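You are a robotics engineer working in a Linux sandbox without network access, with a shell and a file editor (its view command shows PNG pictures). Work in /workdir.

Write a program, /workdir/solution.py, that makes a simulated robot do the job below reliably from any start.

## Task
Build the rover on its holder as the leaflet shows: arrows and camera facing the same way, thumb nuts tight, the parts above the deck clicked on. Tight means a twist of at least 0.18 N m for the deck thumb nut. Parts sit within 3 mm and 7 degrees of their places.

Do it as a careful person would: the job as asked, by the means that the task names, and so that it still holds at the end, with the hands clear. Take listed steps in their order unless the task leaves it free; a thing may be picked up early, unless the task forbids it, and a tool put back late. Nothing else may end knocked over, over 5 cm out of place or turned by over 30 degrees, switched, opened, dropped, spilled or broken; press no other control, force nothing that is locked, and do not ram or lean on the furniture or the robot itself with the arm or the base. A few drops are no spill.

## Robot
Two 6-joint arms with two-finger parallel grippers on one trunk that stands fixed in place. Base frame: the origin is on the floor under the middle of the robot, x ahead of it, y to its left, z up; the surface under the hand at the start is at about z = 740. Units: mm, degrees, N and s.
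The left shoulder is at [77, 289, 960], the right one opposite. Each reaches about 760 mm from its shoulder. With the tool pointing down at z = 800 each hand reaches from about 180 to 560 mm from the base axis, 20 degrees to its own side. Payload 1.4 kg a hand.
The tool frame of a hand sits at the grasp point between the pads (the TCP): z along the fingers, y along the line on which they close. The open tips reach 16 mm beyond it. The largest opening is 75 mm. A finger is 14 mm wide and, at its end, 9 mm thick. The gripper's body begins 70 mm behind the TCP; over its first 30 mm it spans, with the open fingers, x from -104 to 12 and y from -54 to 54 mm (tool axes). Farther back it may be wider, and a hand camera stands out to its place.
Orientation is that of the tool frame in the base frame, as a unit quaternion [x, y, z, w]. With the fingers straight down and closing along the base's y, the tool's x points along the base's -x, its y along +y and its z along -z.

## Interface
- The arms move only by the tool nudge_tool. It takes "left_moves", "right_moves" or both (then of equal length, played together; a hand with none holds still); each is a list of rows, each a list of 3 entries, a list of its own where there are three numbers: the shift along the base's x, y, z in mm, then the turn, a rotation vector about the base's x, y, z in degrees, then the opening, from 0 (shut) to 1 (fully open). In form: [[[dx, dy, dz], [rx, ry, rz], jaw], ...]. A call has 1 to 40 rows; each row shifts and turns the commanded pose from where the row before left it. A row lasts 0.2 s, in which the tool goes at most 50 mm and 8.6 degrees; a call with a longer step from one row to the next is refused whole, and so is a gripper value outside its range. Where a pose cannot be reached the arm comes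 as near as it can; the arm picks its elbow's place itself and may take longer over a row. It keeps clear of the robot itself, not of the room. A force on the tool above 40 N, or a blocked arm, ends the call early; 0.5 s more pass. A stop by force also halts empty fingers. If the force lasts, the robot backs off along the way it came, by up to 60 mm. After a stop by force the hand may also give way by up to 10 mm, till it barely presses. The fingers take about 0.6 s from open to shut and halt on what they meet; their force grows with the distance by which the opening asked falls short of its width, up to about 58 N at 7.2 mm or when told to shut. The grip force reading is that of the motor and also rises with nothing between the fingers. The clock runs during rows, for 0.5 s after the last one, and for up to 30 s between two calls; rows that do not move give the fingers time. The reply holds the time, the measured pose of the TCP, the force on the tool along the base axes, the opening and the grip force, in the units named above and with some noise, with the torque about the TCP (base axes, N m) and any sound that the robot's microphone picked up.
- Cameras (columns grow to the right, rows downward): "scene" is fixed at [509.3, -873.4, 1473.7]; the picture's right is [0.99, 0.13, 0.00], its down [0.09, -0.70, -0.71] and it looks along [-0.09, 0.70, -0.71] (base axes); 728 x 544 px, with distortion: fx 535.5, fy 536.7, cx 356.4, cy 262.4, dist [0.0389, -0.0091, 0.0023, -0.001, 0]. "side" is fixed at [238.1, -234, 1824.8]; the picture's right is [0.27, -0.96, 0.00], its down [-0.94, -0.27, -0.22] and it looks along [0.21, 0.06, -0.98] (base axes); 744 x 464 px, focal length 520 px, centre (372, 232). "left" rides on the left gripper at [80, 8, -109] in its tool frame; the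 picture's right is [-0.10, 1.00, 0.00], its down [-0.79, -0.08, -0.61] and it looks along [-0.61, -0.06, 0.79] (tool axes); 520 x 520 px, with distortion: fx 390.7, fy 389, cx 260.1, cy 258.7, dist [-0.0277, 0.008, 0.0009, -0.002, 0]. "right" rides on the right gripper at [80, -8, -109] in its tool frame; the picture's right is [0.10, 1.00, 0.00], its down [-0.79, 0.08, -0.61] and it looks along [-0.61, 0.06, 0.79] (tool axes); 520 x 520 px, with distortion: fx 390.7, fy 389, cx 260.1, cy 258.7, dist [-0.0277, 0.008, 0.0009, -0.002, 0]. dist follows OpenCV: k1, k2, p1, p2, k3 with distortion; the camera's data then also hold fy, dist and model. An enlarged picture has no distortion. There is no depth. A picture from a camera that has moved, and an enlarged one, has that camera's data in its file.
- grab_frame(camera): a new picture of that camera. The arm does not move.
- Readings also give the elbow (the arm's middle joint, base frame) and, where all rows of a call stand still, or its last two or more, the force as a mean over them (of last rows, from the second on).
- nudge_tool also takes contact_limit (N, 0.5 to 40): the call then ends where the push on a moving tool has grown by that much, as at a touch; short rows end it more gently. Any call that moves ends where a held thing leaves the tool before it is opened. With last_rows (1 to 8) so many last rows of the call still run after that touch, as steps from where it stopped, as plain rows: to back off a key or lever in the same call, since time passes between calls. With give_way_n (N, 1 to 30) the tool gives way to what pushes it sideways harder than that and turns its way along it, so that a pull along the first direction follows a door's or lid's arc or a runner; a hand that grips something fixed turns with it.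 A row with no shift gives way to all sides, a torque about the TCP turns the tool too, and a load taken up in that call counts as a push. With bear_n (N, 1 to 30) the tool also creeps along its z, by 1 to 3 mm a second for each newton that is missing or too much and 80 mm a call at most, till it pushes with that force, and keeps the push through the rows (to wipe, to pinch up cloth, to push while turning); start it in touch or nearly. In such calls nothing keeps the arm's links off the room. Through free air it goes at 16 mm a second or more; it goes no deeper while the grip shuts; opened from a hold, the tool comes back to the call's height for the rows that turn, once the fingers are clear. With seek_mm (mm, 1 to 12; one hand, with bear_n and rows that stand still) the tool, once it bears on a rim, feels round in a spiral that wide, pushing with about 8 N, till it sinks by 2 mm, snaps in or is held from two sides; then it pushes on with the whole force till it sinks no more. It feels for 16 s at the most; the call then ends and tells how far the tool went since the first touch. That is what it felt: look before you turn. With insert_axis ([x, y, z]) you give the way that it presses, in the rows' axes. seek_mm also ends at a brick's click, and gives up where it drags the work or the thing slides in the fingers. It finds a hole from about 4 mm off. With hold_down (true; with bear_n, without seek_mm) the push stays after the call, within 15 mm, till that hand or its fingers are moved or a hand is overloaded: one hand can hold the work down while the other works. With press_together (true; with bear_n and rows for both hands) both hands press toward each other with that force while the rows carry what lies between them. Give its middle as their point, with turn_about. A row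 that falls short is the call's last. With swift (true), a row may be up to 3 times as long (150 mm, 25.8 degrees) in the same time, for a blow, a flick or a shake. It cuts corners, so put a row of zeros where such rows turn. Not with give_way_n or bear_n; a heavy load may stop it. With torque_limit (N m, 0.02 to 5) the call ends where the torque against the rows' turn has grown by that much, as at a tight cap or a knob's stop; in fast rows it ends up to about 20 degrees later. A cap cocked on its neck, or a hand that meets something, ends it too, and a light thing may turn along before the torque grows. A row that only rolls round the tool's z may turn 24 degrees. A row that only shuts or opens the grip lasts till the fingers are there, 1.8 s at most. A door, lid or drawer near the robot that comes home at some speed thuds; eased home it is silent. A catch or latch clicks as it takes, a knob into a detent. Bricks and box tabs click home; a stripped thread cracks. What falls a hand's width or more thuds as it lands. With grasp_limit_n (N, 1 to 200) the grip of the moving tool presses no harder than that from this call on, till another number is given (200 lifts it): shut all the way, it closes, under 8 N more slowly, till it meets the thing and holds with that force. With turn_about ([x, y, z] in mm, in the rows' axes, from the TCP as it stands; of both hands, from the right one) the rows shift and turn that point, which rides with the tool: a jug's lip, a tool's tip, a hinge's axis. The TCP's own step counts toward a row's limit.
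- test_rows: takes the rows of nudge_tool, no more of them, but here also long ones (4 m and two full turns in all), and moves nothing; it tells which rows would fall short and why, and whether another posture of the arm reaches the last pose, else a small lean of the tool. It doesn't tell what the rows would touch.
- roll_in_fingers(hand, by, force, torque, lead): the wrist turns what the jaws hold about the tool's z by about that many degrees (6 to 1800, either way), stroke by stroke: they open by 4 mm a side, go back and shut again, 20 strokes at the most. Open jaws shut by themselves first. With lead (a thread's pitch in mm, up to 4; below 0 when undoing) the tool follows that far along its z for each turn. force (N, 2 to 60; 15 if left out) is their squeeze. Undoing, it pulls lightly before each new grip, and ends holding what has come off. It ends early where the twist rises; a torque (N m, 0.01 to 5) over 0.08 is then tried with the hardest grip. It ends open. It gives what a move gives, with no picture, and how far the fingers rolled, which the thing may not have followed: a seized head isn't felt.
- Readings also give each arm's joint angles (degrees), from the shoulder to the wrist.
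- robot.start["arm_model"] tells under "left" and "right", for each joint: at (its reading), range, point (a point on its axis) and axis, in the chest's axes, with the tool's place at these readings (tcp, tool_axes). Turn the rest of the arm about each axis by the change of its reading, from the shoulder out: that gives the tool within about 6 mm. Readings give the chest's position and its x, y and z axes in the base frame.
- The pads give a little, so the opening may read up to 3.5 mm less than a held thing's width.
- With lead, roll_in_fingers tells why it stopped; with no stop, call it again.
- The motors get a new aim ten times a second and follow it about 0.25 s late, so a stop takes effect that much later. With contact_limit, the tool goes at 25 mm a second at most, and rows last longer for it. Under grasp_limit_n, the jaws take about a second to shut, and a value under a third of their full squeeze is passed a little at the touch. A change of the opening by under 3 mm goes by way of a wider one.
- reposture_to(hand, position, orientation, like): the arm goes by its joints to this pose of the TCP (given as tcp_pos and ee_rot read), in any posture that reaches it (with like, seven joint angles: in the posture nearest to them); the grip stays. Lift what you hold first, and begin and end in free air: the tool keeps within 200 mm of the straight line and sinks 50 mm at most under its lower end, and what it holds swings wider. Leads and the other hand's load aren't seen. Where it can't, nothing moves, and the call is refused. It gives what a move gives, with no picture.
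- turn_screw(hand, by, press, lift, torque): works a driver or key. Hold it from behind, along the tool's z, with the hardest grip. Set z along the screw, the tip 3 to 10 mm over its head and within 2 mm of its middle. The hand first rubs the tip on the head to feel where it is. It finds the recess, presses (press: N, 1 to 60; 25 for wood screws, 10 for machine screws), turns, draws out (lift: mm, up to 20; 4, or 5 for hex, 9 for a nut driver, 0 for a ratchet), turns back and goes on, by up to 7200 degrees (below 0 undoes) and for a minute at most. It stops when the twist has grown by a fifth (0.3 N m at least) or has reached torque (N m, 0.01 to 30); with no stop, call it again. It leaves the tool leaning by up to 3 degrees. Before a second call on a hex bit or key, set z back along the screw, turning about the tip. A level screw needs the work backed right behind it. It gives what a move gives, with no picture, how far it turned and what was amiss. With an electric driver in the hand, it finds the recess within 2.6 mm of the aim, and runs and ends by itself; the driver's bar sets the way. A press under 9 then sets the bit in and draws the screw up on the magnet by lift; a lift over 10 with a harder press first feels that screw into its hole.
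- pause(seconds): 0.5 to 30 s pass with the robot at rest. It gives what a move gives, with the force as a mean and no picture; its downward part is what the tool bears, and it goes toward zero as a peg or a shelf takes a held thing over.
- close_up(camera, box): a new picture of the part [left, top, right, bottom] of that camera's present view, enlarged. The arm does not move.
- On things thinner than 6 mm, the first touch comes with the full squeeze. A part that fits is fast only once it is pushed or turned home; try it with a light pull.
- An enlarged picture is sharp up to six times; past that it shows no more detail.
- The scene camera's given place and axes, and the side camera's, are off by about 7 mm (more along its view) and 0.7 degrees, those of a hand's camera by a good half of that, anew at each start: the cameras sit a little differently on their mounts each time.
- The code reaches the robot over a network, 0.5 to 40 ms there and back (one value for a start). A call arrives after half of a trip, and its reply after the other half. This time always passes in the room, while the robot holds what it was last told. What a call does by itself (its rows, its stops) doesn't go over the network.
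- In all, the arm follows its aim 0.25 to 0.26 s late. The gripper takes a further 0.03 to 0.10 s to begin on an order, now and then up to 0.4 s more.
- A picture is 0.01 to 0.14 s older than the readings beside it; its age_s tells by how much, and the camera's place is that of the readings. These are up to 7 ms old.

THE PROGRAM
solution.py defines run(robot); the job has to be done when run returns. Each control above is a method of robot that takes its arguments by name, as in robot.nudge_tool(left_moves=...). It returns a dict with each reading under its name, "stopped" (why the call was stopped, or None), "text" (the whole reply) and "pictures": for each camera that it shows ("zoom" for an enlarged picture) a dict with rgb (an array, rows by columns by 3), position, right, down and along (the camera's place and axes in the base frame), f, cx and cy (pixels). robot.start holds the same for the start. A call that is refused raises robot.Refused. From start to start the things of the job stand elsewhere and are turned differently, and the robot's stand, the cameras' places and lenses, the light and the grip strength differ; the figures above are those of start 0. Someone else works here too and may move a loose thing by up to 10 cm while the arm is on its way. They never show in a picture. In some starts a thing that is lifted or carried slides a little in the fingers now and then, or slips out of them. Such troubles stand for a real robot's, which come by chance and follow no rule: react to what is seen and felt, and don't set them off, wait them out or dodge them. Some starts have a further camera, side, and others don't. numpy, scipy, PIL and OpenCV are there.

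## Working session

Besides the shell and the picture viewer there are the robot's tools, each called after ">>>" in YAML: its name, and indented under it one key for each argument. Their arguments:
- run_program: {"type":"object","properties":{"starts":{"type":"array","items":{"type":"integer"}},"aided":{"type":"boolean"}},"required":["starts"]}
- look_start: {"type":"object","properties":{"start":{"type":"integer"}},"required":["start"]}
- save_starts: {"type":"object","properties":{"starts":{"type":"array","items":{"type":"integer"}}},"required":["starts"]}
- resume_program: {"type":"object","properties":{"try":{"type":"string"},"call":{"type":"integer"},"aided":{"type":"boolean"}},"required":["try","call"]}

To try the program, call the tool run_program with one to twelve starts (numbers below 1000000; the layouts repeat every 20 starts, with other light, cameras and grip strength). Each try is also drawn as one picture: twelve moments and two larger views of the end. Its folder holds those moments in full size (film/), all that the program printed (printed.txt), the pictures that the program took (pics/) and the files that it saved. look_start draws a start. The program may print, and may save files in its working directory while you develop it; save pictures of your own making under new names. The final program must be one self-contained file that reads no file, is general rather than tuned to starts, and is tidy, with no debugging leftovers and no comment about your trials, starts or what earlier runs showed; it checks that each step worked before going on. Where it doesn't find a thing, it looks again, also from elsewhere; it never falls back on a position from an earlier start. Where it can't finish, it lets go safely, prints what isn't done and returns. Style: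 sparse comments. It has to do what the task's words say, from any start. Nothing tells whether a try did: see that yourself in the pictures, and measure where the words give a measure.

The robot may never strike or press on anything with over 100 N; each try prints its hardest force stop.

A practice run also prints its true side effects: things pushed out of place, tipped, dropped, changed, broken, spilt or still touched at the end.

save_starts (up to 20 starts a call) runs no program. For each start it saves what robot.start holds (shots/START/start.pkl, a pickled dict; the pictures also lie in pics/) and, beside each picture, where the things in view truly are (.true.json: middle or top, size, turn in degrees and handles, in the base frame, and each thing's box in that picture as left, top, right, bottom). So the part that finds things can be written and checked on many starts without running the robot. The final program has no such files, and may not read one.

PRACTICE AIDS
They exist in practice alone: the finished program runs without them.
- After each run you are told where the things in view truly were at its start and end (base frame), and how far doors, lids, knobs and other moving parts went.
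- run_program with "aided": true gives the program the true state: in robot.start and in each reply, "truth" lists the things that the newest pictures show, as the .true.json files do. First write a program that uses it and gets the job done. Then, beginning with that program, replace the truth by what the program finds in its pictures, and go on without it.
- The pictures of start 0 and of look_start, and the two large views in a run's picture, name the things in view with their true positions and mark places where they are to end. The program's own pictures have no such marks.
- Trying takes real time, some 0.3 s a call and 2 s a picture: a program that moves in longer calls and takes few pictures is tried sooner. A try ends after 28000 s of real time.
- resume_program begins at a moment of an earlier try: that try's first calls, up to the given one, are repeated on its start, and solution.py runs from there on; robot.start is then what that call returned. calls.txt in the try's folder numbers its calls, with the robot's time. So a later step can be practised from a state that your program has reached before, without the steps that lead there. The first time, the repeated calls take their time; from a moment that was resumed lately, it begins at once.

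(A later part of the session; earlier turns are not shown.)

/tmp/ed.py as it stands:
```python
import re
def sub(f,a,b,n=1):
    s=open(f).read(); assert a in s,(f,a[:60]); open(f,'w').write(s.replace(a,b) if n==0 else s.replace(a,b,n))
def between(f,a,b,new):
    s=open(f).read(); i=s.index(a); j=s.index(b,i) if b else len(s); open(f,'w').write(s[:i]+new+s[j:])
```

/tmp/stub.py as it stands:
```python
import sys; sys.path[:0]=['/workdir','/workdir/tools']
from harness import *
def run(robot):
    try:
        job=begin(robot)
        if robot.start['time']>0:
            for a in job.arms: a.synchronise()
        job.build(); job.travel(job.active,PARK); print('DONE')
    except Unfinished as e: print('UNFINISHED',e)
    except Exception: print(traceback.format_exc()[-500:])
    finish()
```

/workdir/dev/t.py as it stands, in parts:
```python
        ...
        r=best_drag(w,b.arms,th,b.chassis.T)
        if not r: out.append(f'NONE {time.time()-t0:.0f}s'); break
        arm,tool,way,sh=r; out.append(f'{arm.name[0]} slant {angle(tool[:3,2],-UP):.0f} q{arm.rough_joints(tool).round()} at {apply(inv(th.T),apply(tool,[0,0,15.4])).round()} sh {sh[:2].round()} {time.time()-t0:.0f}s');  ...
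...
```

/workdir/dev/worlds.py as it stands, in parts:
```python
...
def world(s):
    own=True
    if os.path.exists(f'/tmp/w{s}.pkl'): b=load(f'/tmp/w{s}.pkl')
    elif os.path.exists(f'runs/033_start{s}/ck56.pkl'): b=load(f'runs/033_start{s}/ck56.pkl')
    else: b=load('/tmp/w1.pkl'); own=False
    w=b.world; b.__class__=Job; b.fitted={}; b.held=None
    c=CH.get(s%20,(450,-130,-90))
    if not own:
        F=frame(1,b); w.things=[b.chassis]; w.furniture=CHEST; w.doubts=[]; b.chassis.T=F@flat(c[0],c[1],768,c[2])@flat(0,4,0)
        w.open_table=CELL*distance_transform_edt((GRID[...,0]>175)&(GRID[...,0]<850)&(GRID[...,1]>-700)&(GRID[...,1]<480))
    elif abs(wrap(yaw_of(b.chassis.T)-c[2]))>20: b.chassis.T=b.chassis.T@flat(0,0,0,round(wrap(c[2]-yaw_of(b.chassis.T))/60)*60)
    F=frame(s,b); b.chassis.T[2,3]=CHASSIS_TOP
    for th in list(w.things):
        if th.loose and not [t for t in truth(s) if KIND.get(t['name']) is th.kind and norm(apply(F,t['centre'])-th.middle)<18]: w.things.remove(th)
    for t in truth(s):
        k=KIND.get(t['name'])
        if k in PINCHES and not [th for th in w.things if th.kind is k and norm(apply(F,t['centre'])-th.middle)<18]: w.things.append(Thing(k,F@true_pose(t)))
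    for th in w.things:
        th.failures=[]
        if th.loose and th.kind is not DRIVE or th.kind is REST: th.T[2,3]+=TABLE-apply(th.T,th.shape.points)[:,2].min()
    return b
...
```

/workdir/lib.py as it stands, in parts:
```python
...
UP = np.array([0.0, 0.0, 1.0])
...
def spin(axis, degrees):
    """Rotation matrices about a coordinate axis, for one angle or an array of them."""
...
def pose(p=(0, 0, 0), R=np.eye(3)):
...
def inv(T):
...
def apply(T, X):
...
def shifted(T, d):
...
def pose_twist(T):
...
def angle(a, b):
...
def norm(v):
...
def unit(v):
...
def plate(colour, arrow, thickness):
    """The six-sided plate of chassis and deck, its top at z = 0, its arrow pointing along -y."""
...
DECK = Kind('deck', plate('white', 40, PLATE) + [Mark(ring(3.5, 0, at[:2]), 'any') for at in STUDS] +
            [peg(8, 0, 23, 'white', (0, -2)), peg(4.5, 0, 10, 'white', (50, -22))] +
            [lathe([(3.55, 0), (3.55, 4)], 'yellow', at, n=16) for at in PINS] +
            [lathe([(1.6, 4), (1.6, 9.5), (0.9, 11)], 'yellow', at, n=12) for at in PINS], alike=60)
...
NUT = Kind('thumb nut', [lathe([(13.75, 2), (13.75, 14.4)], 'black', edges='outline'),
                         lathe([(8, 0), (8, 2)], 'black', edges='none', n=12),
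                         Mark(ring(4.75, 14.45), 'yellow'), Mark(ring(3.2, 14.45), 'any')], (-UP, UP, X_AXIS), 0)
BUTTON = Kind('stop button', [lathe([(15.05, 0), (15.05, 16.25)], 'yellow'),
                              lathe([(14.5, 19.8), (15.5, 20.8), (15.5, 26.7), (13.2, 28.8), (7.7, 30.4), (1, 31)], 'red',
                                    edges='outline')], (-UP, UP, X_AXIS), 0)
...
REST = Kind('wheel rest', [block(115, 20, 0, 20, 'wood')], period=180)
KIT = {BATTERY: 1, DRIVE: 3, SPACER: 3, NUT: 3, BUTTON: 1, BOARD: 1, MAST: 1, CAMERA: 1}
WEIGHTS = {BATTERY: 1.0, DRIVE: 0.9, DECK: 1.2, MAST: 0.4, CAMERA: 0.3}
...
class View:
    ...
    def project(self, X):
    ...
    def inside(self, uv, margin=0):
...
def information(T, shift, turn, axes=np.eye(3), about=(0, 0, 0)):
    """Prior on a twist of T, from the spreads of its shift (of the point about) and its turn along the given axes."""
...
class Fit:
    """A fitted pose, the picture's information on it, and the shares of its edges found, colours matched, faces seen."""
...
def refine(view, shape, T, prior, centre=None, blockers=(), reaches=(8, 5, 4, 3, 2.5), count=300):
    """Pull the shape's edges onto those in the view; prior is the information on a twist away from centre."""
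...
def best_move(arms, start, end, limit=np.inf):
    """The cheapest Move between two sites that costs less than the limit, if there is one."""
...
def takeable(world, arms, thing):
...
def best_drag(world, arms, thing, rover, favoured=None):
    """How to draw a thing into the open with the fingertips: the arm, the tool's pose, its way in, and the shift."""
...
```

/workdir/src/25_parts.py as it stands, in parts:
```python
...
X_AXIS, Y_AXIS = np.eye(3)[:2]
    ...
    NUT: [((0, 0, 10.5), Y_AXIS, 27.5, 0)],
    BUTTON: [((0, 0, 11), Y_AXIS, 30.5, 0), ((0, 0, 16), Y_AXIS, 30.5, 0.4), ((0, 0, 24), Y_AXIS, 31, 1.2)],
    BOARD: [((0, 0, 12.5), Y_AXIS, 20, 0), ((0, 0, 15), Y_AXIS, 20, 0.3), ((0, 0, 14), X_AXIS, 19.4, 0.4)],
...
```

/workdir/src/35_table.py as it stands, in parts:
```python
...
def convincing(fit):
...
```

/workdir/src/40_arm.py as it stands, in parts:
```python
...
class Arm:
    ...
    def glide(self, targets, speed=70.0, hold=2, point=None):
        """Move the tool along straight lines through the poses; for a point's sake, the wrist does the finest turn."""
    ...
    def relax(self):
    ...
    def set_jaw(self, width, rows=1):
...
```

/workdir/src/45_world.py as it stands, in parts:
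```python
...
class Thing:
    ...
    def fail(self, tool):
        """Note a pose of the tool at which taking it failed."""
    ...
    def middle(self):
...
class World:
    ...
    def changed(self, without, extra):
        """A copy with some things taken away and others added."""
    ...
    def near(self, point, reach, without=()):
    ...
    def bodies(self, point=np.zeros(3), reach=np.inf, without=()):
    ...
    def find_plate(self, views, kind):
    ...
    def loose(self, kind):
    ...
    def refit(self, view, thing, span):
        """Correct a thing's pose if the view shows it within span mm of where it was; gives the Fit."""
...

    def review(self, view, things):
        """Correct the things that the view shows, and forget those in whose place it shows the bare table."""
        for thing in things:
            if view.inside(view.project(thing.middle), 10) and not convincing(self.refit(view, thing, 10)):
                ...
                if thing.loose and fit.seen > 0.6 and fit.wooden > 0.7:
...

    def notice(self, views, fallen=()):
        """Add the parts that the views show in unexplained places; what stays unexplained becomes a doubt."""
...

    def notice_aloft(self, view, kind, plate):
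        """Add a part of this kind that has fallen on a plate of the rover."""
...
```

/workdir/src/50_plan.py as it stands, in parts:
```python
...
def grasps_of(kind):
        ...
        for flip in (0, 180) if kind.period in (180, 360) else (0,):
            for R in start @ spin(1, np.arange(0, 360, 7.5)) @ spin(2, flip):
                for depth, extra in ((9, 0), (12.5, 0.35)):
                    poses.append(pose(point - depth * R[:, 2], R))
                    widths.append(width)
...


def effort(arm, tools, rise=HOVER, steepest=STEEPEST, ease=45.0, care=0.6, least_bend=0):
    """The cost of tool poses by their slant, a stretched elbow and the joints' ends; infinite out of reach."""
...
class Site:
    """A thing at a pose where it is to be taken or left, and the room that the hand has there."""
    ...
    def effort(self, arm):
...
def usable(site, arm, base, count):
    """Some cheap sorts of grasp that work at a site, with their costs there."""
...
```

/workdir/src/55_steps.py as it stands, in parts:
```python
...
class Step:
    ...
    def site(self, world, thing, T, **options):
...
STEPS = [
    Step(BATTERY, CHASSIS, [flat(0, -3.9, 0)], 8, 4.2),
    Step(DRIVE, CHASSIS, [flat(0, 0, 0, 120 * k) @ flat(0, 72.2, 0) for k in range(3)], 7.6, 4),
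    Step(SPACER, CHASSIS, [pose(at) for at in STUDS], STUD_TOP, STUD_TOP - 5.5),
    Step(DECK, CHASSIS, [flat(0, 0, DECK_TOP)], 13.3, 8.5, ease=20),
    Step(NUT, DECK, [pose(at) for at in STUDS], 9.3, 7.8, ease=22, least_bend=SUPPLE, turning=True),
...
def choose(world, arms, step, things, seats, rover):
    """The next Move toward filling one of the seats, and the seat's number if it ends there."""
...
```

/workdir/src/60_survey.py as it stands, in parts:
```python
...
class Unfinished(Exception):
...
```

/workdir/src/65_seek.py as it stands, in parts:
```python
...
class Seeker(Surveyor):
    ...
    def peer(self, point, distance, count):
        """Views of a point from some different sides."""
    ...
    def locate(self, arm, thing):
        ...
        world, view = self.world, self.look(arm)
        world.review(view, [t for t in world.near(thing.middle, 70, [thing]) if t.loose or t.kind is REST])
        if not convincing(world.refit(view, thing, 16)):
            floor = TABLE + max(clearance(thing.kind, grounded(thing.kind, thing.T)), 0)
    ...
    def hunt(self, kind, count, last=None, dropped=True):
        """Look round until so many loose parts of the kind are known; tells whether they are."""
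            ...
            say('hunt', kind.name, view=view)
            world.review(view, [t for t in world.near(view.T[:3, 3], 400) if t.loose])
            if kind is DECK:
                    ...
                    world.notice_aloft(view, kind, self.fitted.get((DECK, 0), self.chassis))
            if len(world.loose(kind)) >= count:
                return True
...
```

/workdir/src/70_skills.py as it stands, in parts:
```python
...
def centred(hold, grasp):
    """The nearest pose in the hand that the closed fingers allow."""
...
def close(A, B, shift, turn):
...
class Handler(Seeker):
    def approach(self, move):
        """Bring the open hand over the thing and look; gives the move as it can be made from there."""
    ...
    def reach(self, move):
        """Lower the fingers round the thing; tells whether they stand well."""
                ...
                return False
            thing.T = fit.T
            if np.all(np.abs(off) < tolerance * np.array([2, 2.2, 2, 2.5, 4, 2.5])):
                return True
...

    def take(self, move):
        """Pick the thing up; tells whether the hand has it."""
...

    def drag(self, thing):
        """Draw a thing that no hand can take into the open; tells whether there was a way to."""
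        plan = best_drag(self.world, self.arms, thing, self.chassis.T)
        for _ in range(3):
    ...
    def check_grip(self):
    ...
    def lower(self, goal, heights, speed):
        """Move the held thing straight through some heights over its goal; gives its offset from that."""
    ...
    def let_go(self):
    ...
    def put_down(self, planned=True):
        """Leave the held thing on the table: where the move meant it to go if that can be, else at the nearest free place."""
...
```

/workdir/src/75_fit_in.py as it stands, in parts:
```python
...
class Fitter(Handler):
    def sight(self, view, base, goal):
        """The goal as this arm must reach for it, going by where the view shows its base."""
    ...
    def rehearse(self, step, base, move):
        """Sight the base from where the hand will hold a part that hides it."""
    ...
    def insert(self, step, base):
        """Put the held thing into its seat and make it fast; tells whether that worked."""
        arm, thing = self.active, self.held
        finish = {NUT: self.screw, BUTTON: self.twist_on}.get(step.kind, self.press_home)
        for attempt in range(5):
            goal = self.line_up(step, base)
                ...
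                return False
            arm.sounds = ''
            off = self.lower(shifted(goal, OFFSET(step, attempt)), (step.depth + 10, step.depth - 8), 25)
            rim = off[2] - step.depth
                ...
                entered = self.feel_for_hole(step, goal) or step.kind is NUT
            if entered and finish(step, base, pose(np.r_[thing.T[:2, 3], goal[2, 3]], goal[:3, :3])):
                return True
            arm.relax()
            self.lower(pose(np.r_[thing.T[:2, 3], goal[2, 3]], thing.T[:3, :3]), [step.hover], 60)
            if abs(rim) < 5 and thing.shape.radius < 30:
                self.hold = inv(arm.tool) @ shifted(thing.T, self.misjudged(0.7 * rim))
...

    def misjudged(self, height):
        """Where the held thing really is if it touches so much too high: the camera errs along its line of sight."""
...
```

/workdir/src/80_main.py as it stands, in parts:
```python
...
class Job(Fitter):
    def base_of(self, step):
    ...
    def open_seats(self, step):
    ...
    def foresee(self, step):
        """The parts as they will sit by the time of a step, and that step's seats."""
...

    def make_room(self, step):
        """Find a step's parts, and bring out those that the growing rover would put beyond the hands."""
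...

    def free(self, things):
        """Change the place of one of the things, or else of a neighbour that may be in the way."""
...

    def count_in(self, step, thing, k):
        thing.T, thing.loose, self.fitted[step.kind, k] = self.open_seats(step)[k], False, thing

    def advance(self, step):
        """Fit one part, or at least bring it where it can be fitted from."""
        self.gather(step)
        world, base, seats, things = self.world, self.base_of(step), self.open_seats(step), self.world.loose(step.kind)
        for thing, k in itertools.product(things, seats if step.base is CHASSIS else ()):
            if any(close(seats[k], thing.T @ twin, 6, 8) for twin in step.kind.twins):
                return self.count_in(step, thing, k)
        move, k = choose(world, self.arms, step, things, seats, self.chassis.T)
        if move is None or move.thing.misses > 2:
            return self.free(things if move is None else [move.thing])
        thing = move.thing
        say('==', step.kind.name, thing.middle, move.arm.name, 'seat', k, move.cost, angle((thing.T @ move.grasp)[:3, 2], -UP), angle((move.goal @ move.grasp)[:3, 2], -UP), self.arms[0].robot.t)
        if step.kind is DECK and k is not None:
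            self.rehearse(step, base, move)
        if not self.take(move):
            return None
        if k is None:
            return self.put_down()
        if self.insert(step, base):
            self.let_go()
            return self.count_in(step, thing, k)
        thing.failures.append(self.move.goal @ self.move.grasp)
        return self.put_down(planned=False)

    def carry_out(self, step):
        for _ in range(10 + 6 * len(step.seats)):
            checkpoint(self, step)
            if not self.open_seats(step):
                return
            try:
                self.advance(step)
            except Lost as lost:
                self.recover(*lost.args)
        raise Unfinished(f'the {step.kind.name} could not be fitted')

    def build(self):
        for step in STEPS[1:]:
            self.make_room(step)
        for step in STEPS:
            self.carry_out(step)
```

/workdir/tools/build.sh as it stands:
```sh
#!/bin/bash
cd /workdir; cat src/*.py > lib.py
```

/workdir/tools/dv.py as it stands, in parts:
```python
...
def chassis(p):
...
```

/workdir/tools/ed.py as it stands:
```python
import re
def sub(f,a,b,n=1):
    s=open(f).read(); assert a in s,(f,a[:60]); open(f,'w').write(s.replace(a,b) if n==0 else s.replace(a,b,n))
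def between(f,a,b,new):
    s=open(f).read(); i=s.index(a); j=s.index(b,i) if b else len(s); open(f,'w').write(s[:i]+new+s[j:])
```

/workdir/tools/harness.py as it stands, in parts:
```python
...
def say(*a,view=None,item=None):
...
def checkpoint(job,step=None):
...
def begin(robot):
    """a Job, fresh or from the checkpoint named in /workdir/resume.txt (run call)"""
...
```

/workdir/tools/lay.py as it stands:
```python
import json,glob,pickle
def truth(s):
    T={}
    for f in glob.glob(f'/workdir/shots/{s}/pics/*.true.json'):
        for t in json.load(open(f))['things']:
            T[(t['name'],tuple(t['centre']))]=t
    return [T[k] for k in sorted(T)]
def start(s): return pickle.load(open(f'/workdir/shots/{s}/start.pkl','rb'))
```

```bash
cd /workdir; cat > /tmp/e.py <<'E'
from ed import *
W='src/45_world.py'
between(W,"    def review(self","    def notice(self",'''    def review(self, view, things, fallen=()):
        """Correct the things that the view shows, add new ones, and forget those whose place is bare or taken by another."""
        unsure = {}
        for thing in things:
            if view.inside(view.project(thing.middle), 10) and not convincing(self.refit(view, thing, 10)) and thing.loose:
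                fit = Fit(view, thing.shape, thing.T, self.bodies(thing.middle, 110, [thing]))
                if fit.seen > 0.6 and thing.kind is not DECK or fit.seen > 0.3 and fit.wooden > 0.8:
                    unsure[thing] = fit
        self.things = [t for t in self.things if t not in unsure]
        self.notice([view], fallen)
        for thing, fit in unsure.items():
            if fit.wooden < 0.7 and not any(norm(t.middle - thing.middle) < 22 for t in self.things):
                self.things.append(thing)
            else:
                say('gone', thing.kind.name, thing.middle)

''')
S='src/65_seek.py'
between(S,"        world.review(view, [t for t in world.near(thing.middle, 70","        if not convincing","")
sub(S,"""            thing.T = fit.T
        world.notice([view])""","""            thing.T = fit.T
        world.review(view, [t for t in world.near(thing.middle, 70, [thing]) if t.loose or t.kind is REST])""")
between(S,"            world.review(view, [t for t in world.near(view.T","            if len(world.loose(kind)) >= count",'''            world.review(view, [t for t in world.near(view.T[:3, 3], 400) if t.loose], [kind])
            if kind is DECK:
                world.find_plate(views[-3:], DECK)
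            elif dropped and len(world.loose(kind)) < count:
                world.notice_aloft(view, kind, self.fitted.get((DECK, 0), self.chassis))
''')
K='src/70_skills.py'
between(K,"    def take(self","    def drag(",'''    def grip(self, move):
        """Close the fingers on the thing; tells whether the hand has it."""
        move = self.approach(move)
        if move is None:
            return False
        arm, thing = move.arm, move.thing
        if self.reach(move):
            self.hold = centred(inv(arm.tool) @ thing.T, move.grasp)
            arm.set_jaw(0)
            say('closed', arm.gap - move.width)
            if -4.5 < arm.gap - move.width < 3:
                self.held, self.move = thing, move
                arm.load = (WEIGHTS.get(thing.kind, 0.15), apply(self.hold, thing.shape.centre))
                return True
            arm.set_jaw(move.opening)
        thing.fail(thing.T @ move.grasp)
        arm.glide([shifted(arm.tool, move.way_in)])
        return False

    def take(self, move):
        """Pick the thing up; tells whether the hand has it."""
        if not self.grip(move):
            return False
        self.active.glide([shifted(self.active.tool, shift) for shift in self.move.start.way_out], hold=0)
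        self.check_grip()
        return True

''')
I='src/75_fit_in.py'
sub(I,"        finish = {NUT: self.screw, BUTTON: self.twist_on}.get(step.kind, self.press_home)\n","")
sub(I,"            arm.sounds = ''\n","")
sub(I,"            off = self.lower(shifted(goal, OFF","            arm.sounds = ''\n            off = self.lower(shifted(goal, OFF")
sub(I,'''            if entered and finish(step, base, pose(np.r_[thing.T[:2, 3], goal[2, 3]], goal[:3, :3])):
                return True
            arm.relax()
            self.lower(pose(np.r_[thing.T[:2, 3], goal[2, 3]], thing.T[:3, :3]), [step.hover], 60)
''','''            if entered and self.make_fast(step, base, goal):
                return True
            self.withdraw(step, goal)
''')
sub(I,"    def misjudged(",'''    def make_fast(self, step, base, goal):
        finish = {NUT: self.screw, BUTTON: self.twist_on}.get(step.kind, self.press_home)
        return finish(step, base, pose(np.r_[self.held.T[:2, 3], goal[2, 3]], goal[:3, :3]))

    def withdraw(self, step, goal):
        self.active.relax()
        self.lower(pose(np.r_[self.held.T[:2, 3], goal[2, 3]], self.held.T[:3, :3]), [step.hover], 60)

    def misjudged(''')
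M='src/80_main.py'
between(M,"    def make_room(self","    def free(",'''    def missing(self, kind):
        return KIT.get(kind, 1) - sum(fitted is kind for fitted, _ in self.fitted) - len(self.world.loose(kind))

    def make_room(self, step):
        """Find a step's parts, and bring out those that the growing rover would put beyond the hands."""
        world, kinds = self.world, [earlier.kind for earlier in STEPS[:STEPS.index(step)]]
        if self.missing(step.kind) > 0:
            self.hunt(step.kind, KIT.get(step.kind, 1), dropped=False)
        for _ in range(7):
            checkpoint(self, step)
            later = world.changed([t for t in world.things if t.loose and t.kind in kinds], self.foresee(step)[0])
            hemmed = [t for t in world.loose(step.kind)
                      if norm(t.middle - self.chassis.middle) < NEAR and not takeable(later, self.arms, t)]
            try:
                if not any(map(self.set_aside, hemmed)):
                    return
            except Lost as lost:
                self.recover(*lost.args)

    def recover(self, thing):
        say('LOST', thing.kind.name, thing.middle)
        if self.missing(thing.kind) > 0:
            self.hunt(thing.kind, len(self.world.loose(thing.kind)) + 1, thing.middle)

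''')
between(M,"    def count_in(","    def carry_out(",'''    def advance(self, step):
        """Fit one part, or at least bring it where it can be fitted from."""
        world, base, seats = self.world, self.base_of(step), self.open_seats(step)
        if not world.loose(step.kind) and not self.hunt(step.kind, 1):
            raise Unfinished(f'a {step.kind.name} was not found')
        things = world.loose(step.kind)
        move, k = half_done(world, self.arms, step, things, seats)
        started = move is not None
        if not started:
            move, k = choose(world, self.arms, step, things, seats, self.chassis.T)
            if move is None or move.thing.misses > 2:
                return self.free(things if move is None else [move.thing])
        thing = move.thing
        say('==', step.kind.name, thing.middle, move.arm.name, 'seat', k, move.cost, angle((thing.T @ move.grasp)[:3, 2], -UP), angle((move.goal @ move.grasp)[:3, 2], -UP), self.arms[0].robot.t, started)
        if step.kind is DECK and k is not None:
            self.rehearse(step, base, move)
        if not (self.grip(move) if started else self.take(move)):
            return None
        if k is None:
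            return self.put_down()
        if started and self.finish_off(step, base) or self.insert(step, base):
            self.let_go()
            thing.T, thing.loose, self.fitted[step.kind, k] = seats[k], False, thing
            return None
        thing.failures.append(self.move.goal @ self.move.grasp)
        return self.put_down(planned=False)

    def finish_off(self, step, base):
        """Make a part fast that was found on its seat, or else lift it off that."""
        move, self.active.sounds = self.move, ''
        move.goal = min(move.goal @ step.kind.twins, key=lambda T: norm(pose_twist(inv(T) @ self.held.T)[3:]))
        if self.make_fast(step, base, move.goal):
            return True
        self.withdraw(step, move.goal)
        return False

    def inspect(self, plate):
        """Look over the parts on a plate, and count out again those that are not in their seats."""
        world = self.world
        unseen = {key: t for key, t in self.fitted.items() if t.middle[2] > plate.T[2, 3] and t is not plate}
        for view in self.peer(plate.middle + 20 * UP, 300, 6):
            T = self.sight(view, plate, plate.T)
            for key, thing in list(unseen.items()) if T is not None else ():
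                seat = T @ inv(plate.T) @ thing.T
                fit = refine(view, thing.shape, seat, information(seat, 1.5, 1.5), blockers=world.bodies(thing.middle, 130, [thing]))
                say('inspect', thing.kind.name, pose_twist(inv(seat) @ fit.T), fit.found, fit.match, fit.seen, view=view, item=(thing.shape, fit.T))
                if fit.found > 0.45 and fit.match > 0.55 and fit.seen > 0.4 and close(seat, fit.T, 3.5, 6):
                    del unseen[key]
            if not unseen:
                break
        for key in unseen:
            say('NOT SEATED', key[0].name)
            world.things.remove(self.fitted.pop(key))
        return not unseen

''')
between(M,"    def build(self):",None,'''    def build(self):
        for step in STEPS[1:]:
            self.make_room(step)
        for steps in (STEPS[:3], STEPS[3:]):
            for _ in range(3):
                for step in steps:
                    self.carry_out(step)
                if self.inspect(self.fitted.get((DECK, 0), self.chassis)):
                    break
            else:
                raise Unfinished('not all parts were seen in their seats')
''')
open('src/55_steps.py','a').write('''def half_done(world, arms, step, things, seats):
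    """A Move for a part that already lies on one of the seats, and that seat's number."""
    for thing, (k, seat) in itertools.product(things, seats.items()):
        offs = pose_twist(inv(seat) @ thing.T @ step.kind.twins)
        if np.any((norm(offs[:, :2]) < 6) & (np.abs(offs[:, 2] - step.depth / 2) < step.depth / 2 + 6) & (norm(offs[:, 3:]) < 15)):
            return best_move(arms, step.site(world, thing, thing.T), step.site(world, thing, seat)), k
    return None, None


''')
E
./py /tmp/e.py; tools/build.sh
cat > solution.py <<'E'
import sys; sys.path[:0]=['/workdir','/workdir/tools']
from harness import *
import resource
def run(robot):
    try:
        job=begin(robot); lib.NEAR=2000
        for step in STEPS[1:]:
            job.make_room(step)
            if job.arms[0].robot.t>560: break
        print('DONE',step.kind.name,[(k.name,job.missing(k)) for k in KIT if job.missing(k)])
    except Unfinished as e: print('UNFINISHED',e)
    except Exception: print(traceback.format_exc()[-700:])
    finish(); print('rss',resource.getrusage(0).ru_maxrss//1024)
E
cat > dev/fake.py <<'E'
# offline: planning part of make_room for all layouts
from harness import *
sys.path.insert(0,'dev'); from worlds import world
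class R: t=0
for s in map(int,sys.argv[1:]):
    b=world(s); w=b.world; out=[]; t0=time.time(); lib.say=lambda *a,**k:None
    for a in b.arms: a.robot=R
    def take(m): b.move=m; out.append(f'{m.thing.kind.name[-6:]}>{m.arm.name[0]}{m.cost:.1f}'); return True
    def put(planned=True): b.move.thing.T=b.move.goal
    def drag(th):
        r=best_drag(w,b.arms,th,b.chassis.T); out.append(f'{th.kind.name[-6:]} drag {r[3][:2].round() if r else "**NONE**"}')
        if r: th.T=shifted(th.T,r[3])
        return bool(r)
    b.take,b.put_down,b.drag=take,put,drag; b.hunt=lambda *a,**k:False
    for st in STEPS[1:]: b.make_room(st)
    out.append(f'| {time.time()-t0:.0f}s |'); n=0
    try:
      for st in STEPS:
        for i in range(12):
            seats=b.open_seats(st)
            if not seats: break
            m,k=choose(w,b.arms,st,w.loose(st.kind),seats,b.chassis.T)
            if m is None: b.free(w.loose(st.kind)); continue
            n+=1; m.thing.T=m.goal
            if m.cost>4.4: out.append(f'{st.kind.name[-6:]} c{m.cost:.1f}')
            if k is not None: m.thing.T=seats[k]; m.thing.loose=False; b.fitted[st.kind,k]=m.thing
        else: out.append('**LOOP**'); break
    except Unfinished as e: out.append(f'**{e}**')
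    print(s,n,f'{time.time()-t0:.0f}s','; '.join(out),flush=True)
E
(./py dev/fake.py 0 1 2 3 4 5 6 7 8 9 > /tmp/p1.txt 2>&1 & sleep 2; ./py dev/fake.py 10 11 12 13 14 15 16 17 18 19 > /tmp/p2.txt 2>&1; wait); cat /tmp/p1.txt /tmp/p2.txt
```

```text
Traceback (most recent call last):
  File "/workdir/dev/fake.py", line 15, in <module>
    for st in STEPS[1:]: b.make_room(st)
                         ~~~~~~~~~~~^^^^
  File "/workdir/lib.py", line 2320, in make_room
    if not any(map(self.set_aside, hemmed)):
           ~~~^^^^^^^^^^^^^^^^^^^^^^^^^^^^^
  File "/workdir/lib.py", line 2298, in set_aside
    move = thing.misses < 3 and staged_move(later, self.arms, thing, start, step.site(later, thing, seats[0]), self.chassis.T)
           ^^^^^^^^^^^^
AttributeError: 'Thing' object has no attribute 'misses'
10 23 40s | 4s |; mb nut drag [-13.  48.]; mb nut drag [-22.  12.]; mb nut drag [-69.  40.]; mb nut c4.9; mast c5.1
Traceback (most recent call last):
  File "/workdir/dev/fake.py", line 15, in <module>
    for st in STEPS[1:]: b.make_room(st)
                         ~~~~~~~~~~~^^^^
  File "/workdir/lib.py", line 2320, in make_room
    if not any(map(self.set_aside, hemmed)):
           ~~~^^^^^^^^^^^^^^^^^^^^^^^^^^^^^
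  File "/workdir/lib.py", line 2298, in set_aside
    move = thing.misses < 3 and staged_move(later, self.arms, thing, start, step.site(later, thing, seats[0]), self.chassis.T)
           ^^^^^^^^^^^^
AttributeError: 'Thing' object has no attribute 'misses'
```

```bash
cd /workdir; sed -i 's/th.failures=\[\]/th.failures=[]; th.misses=0/' dev/worlds.py; (./py dev/fake.py 0 1 2 3 4 5 6 7 8 9 > /tmp/p1.txt 2>&1 & sleep 2; ./py dev/fake.py 11 12 13 14 15 16 17 18 19 > /tmp/p2.txt 2>&1; wait); cat /tmp/p1.txt /tmp/p2.txt
```

```text
0 18 29s  board>r2.4; | 8s |;  drive c6.2; mb nut c4.6
1 19 22s | 1s |; mb nut c5.2
2 21 21s  board>r2.8; | 2s |
3 19 33s | 0s |; button drag [-77.  21.]
4 17 26s | 1s |;  drive c5.3; mb nut c5.4
5 19 18s | 0s |;  drive c5.9
6 18 32s  drive drag [-35. -35.];  board drag [-21. -77.]; | 6s |
7 20 29s | 0s |;  drive drag [-69.  40.];  drive c5.9
8 18 20s | 0s |
9 21 21s  board>r2.9; | 2s |;  drive c5.2
11 21 44s  board drag [-40. -69.]; | 12s |
12 20 35s  board drag [ 21. -77.];  board>r3.0; | 11s |; camera c5.3
13 20 16s  board drag [-69. -40.]; | 2s |;  drive c5.6;  drive c4.6
14 20 20s mb nut>r1.0; | 5s |;  drive c8.6
15 17 20s | 0s |
16 20 21s | 0s |
17 19 21s mb nut>r2.2; | 4s |; mb nut c5.6
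18 20 29s  board drag [-40. -69.]; | 5s |; spacer c5.2
19 20 24s  board drag [-21.  77.]; | 2s |; button drag [-69. -40.]
```

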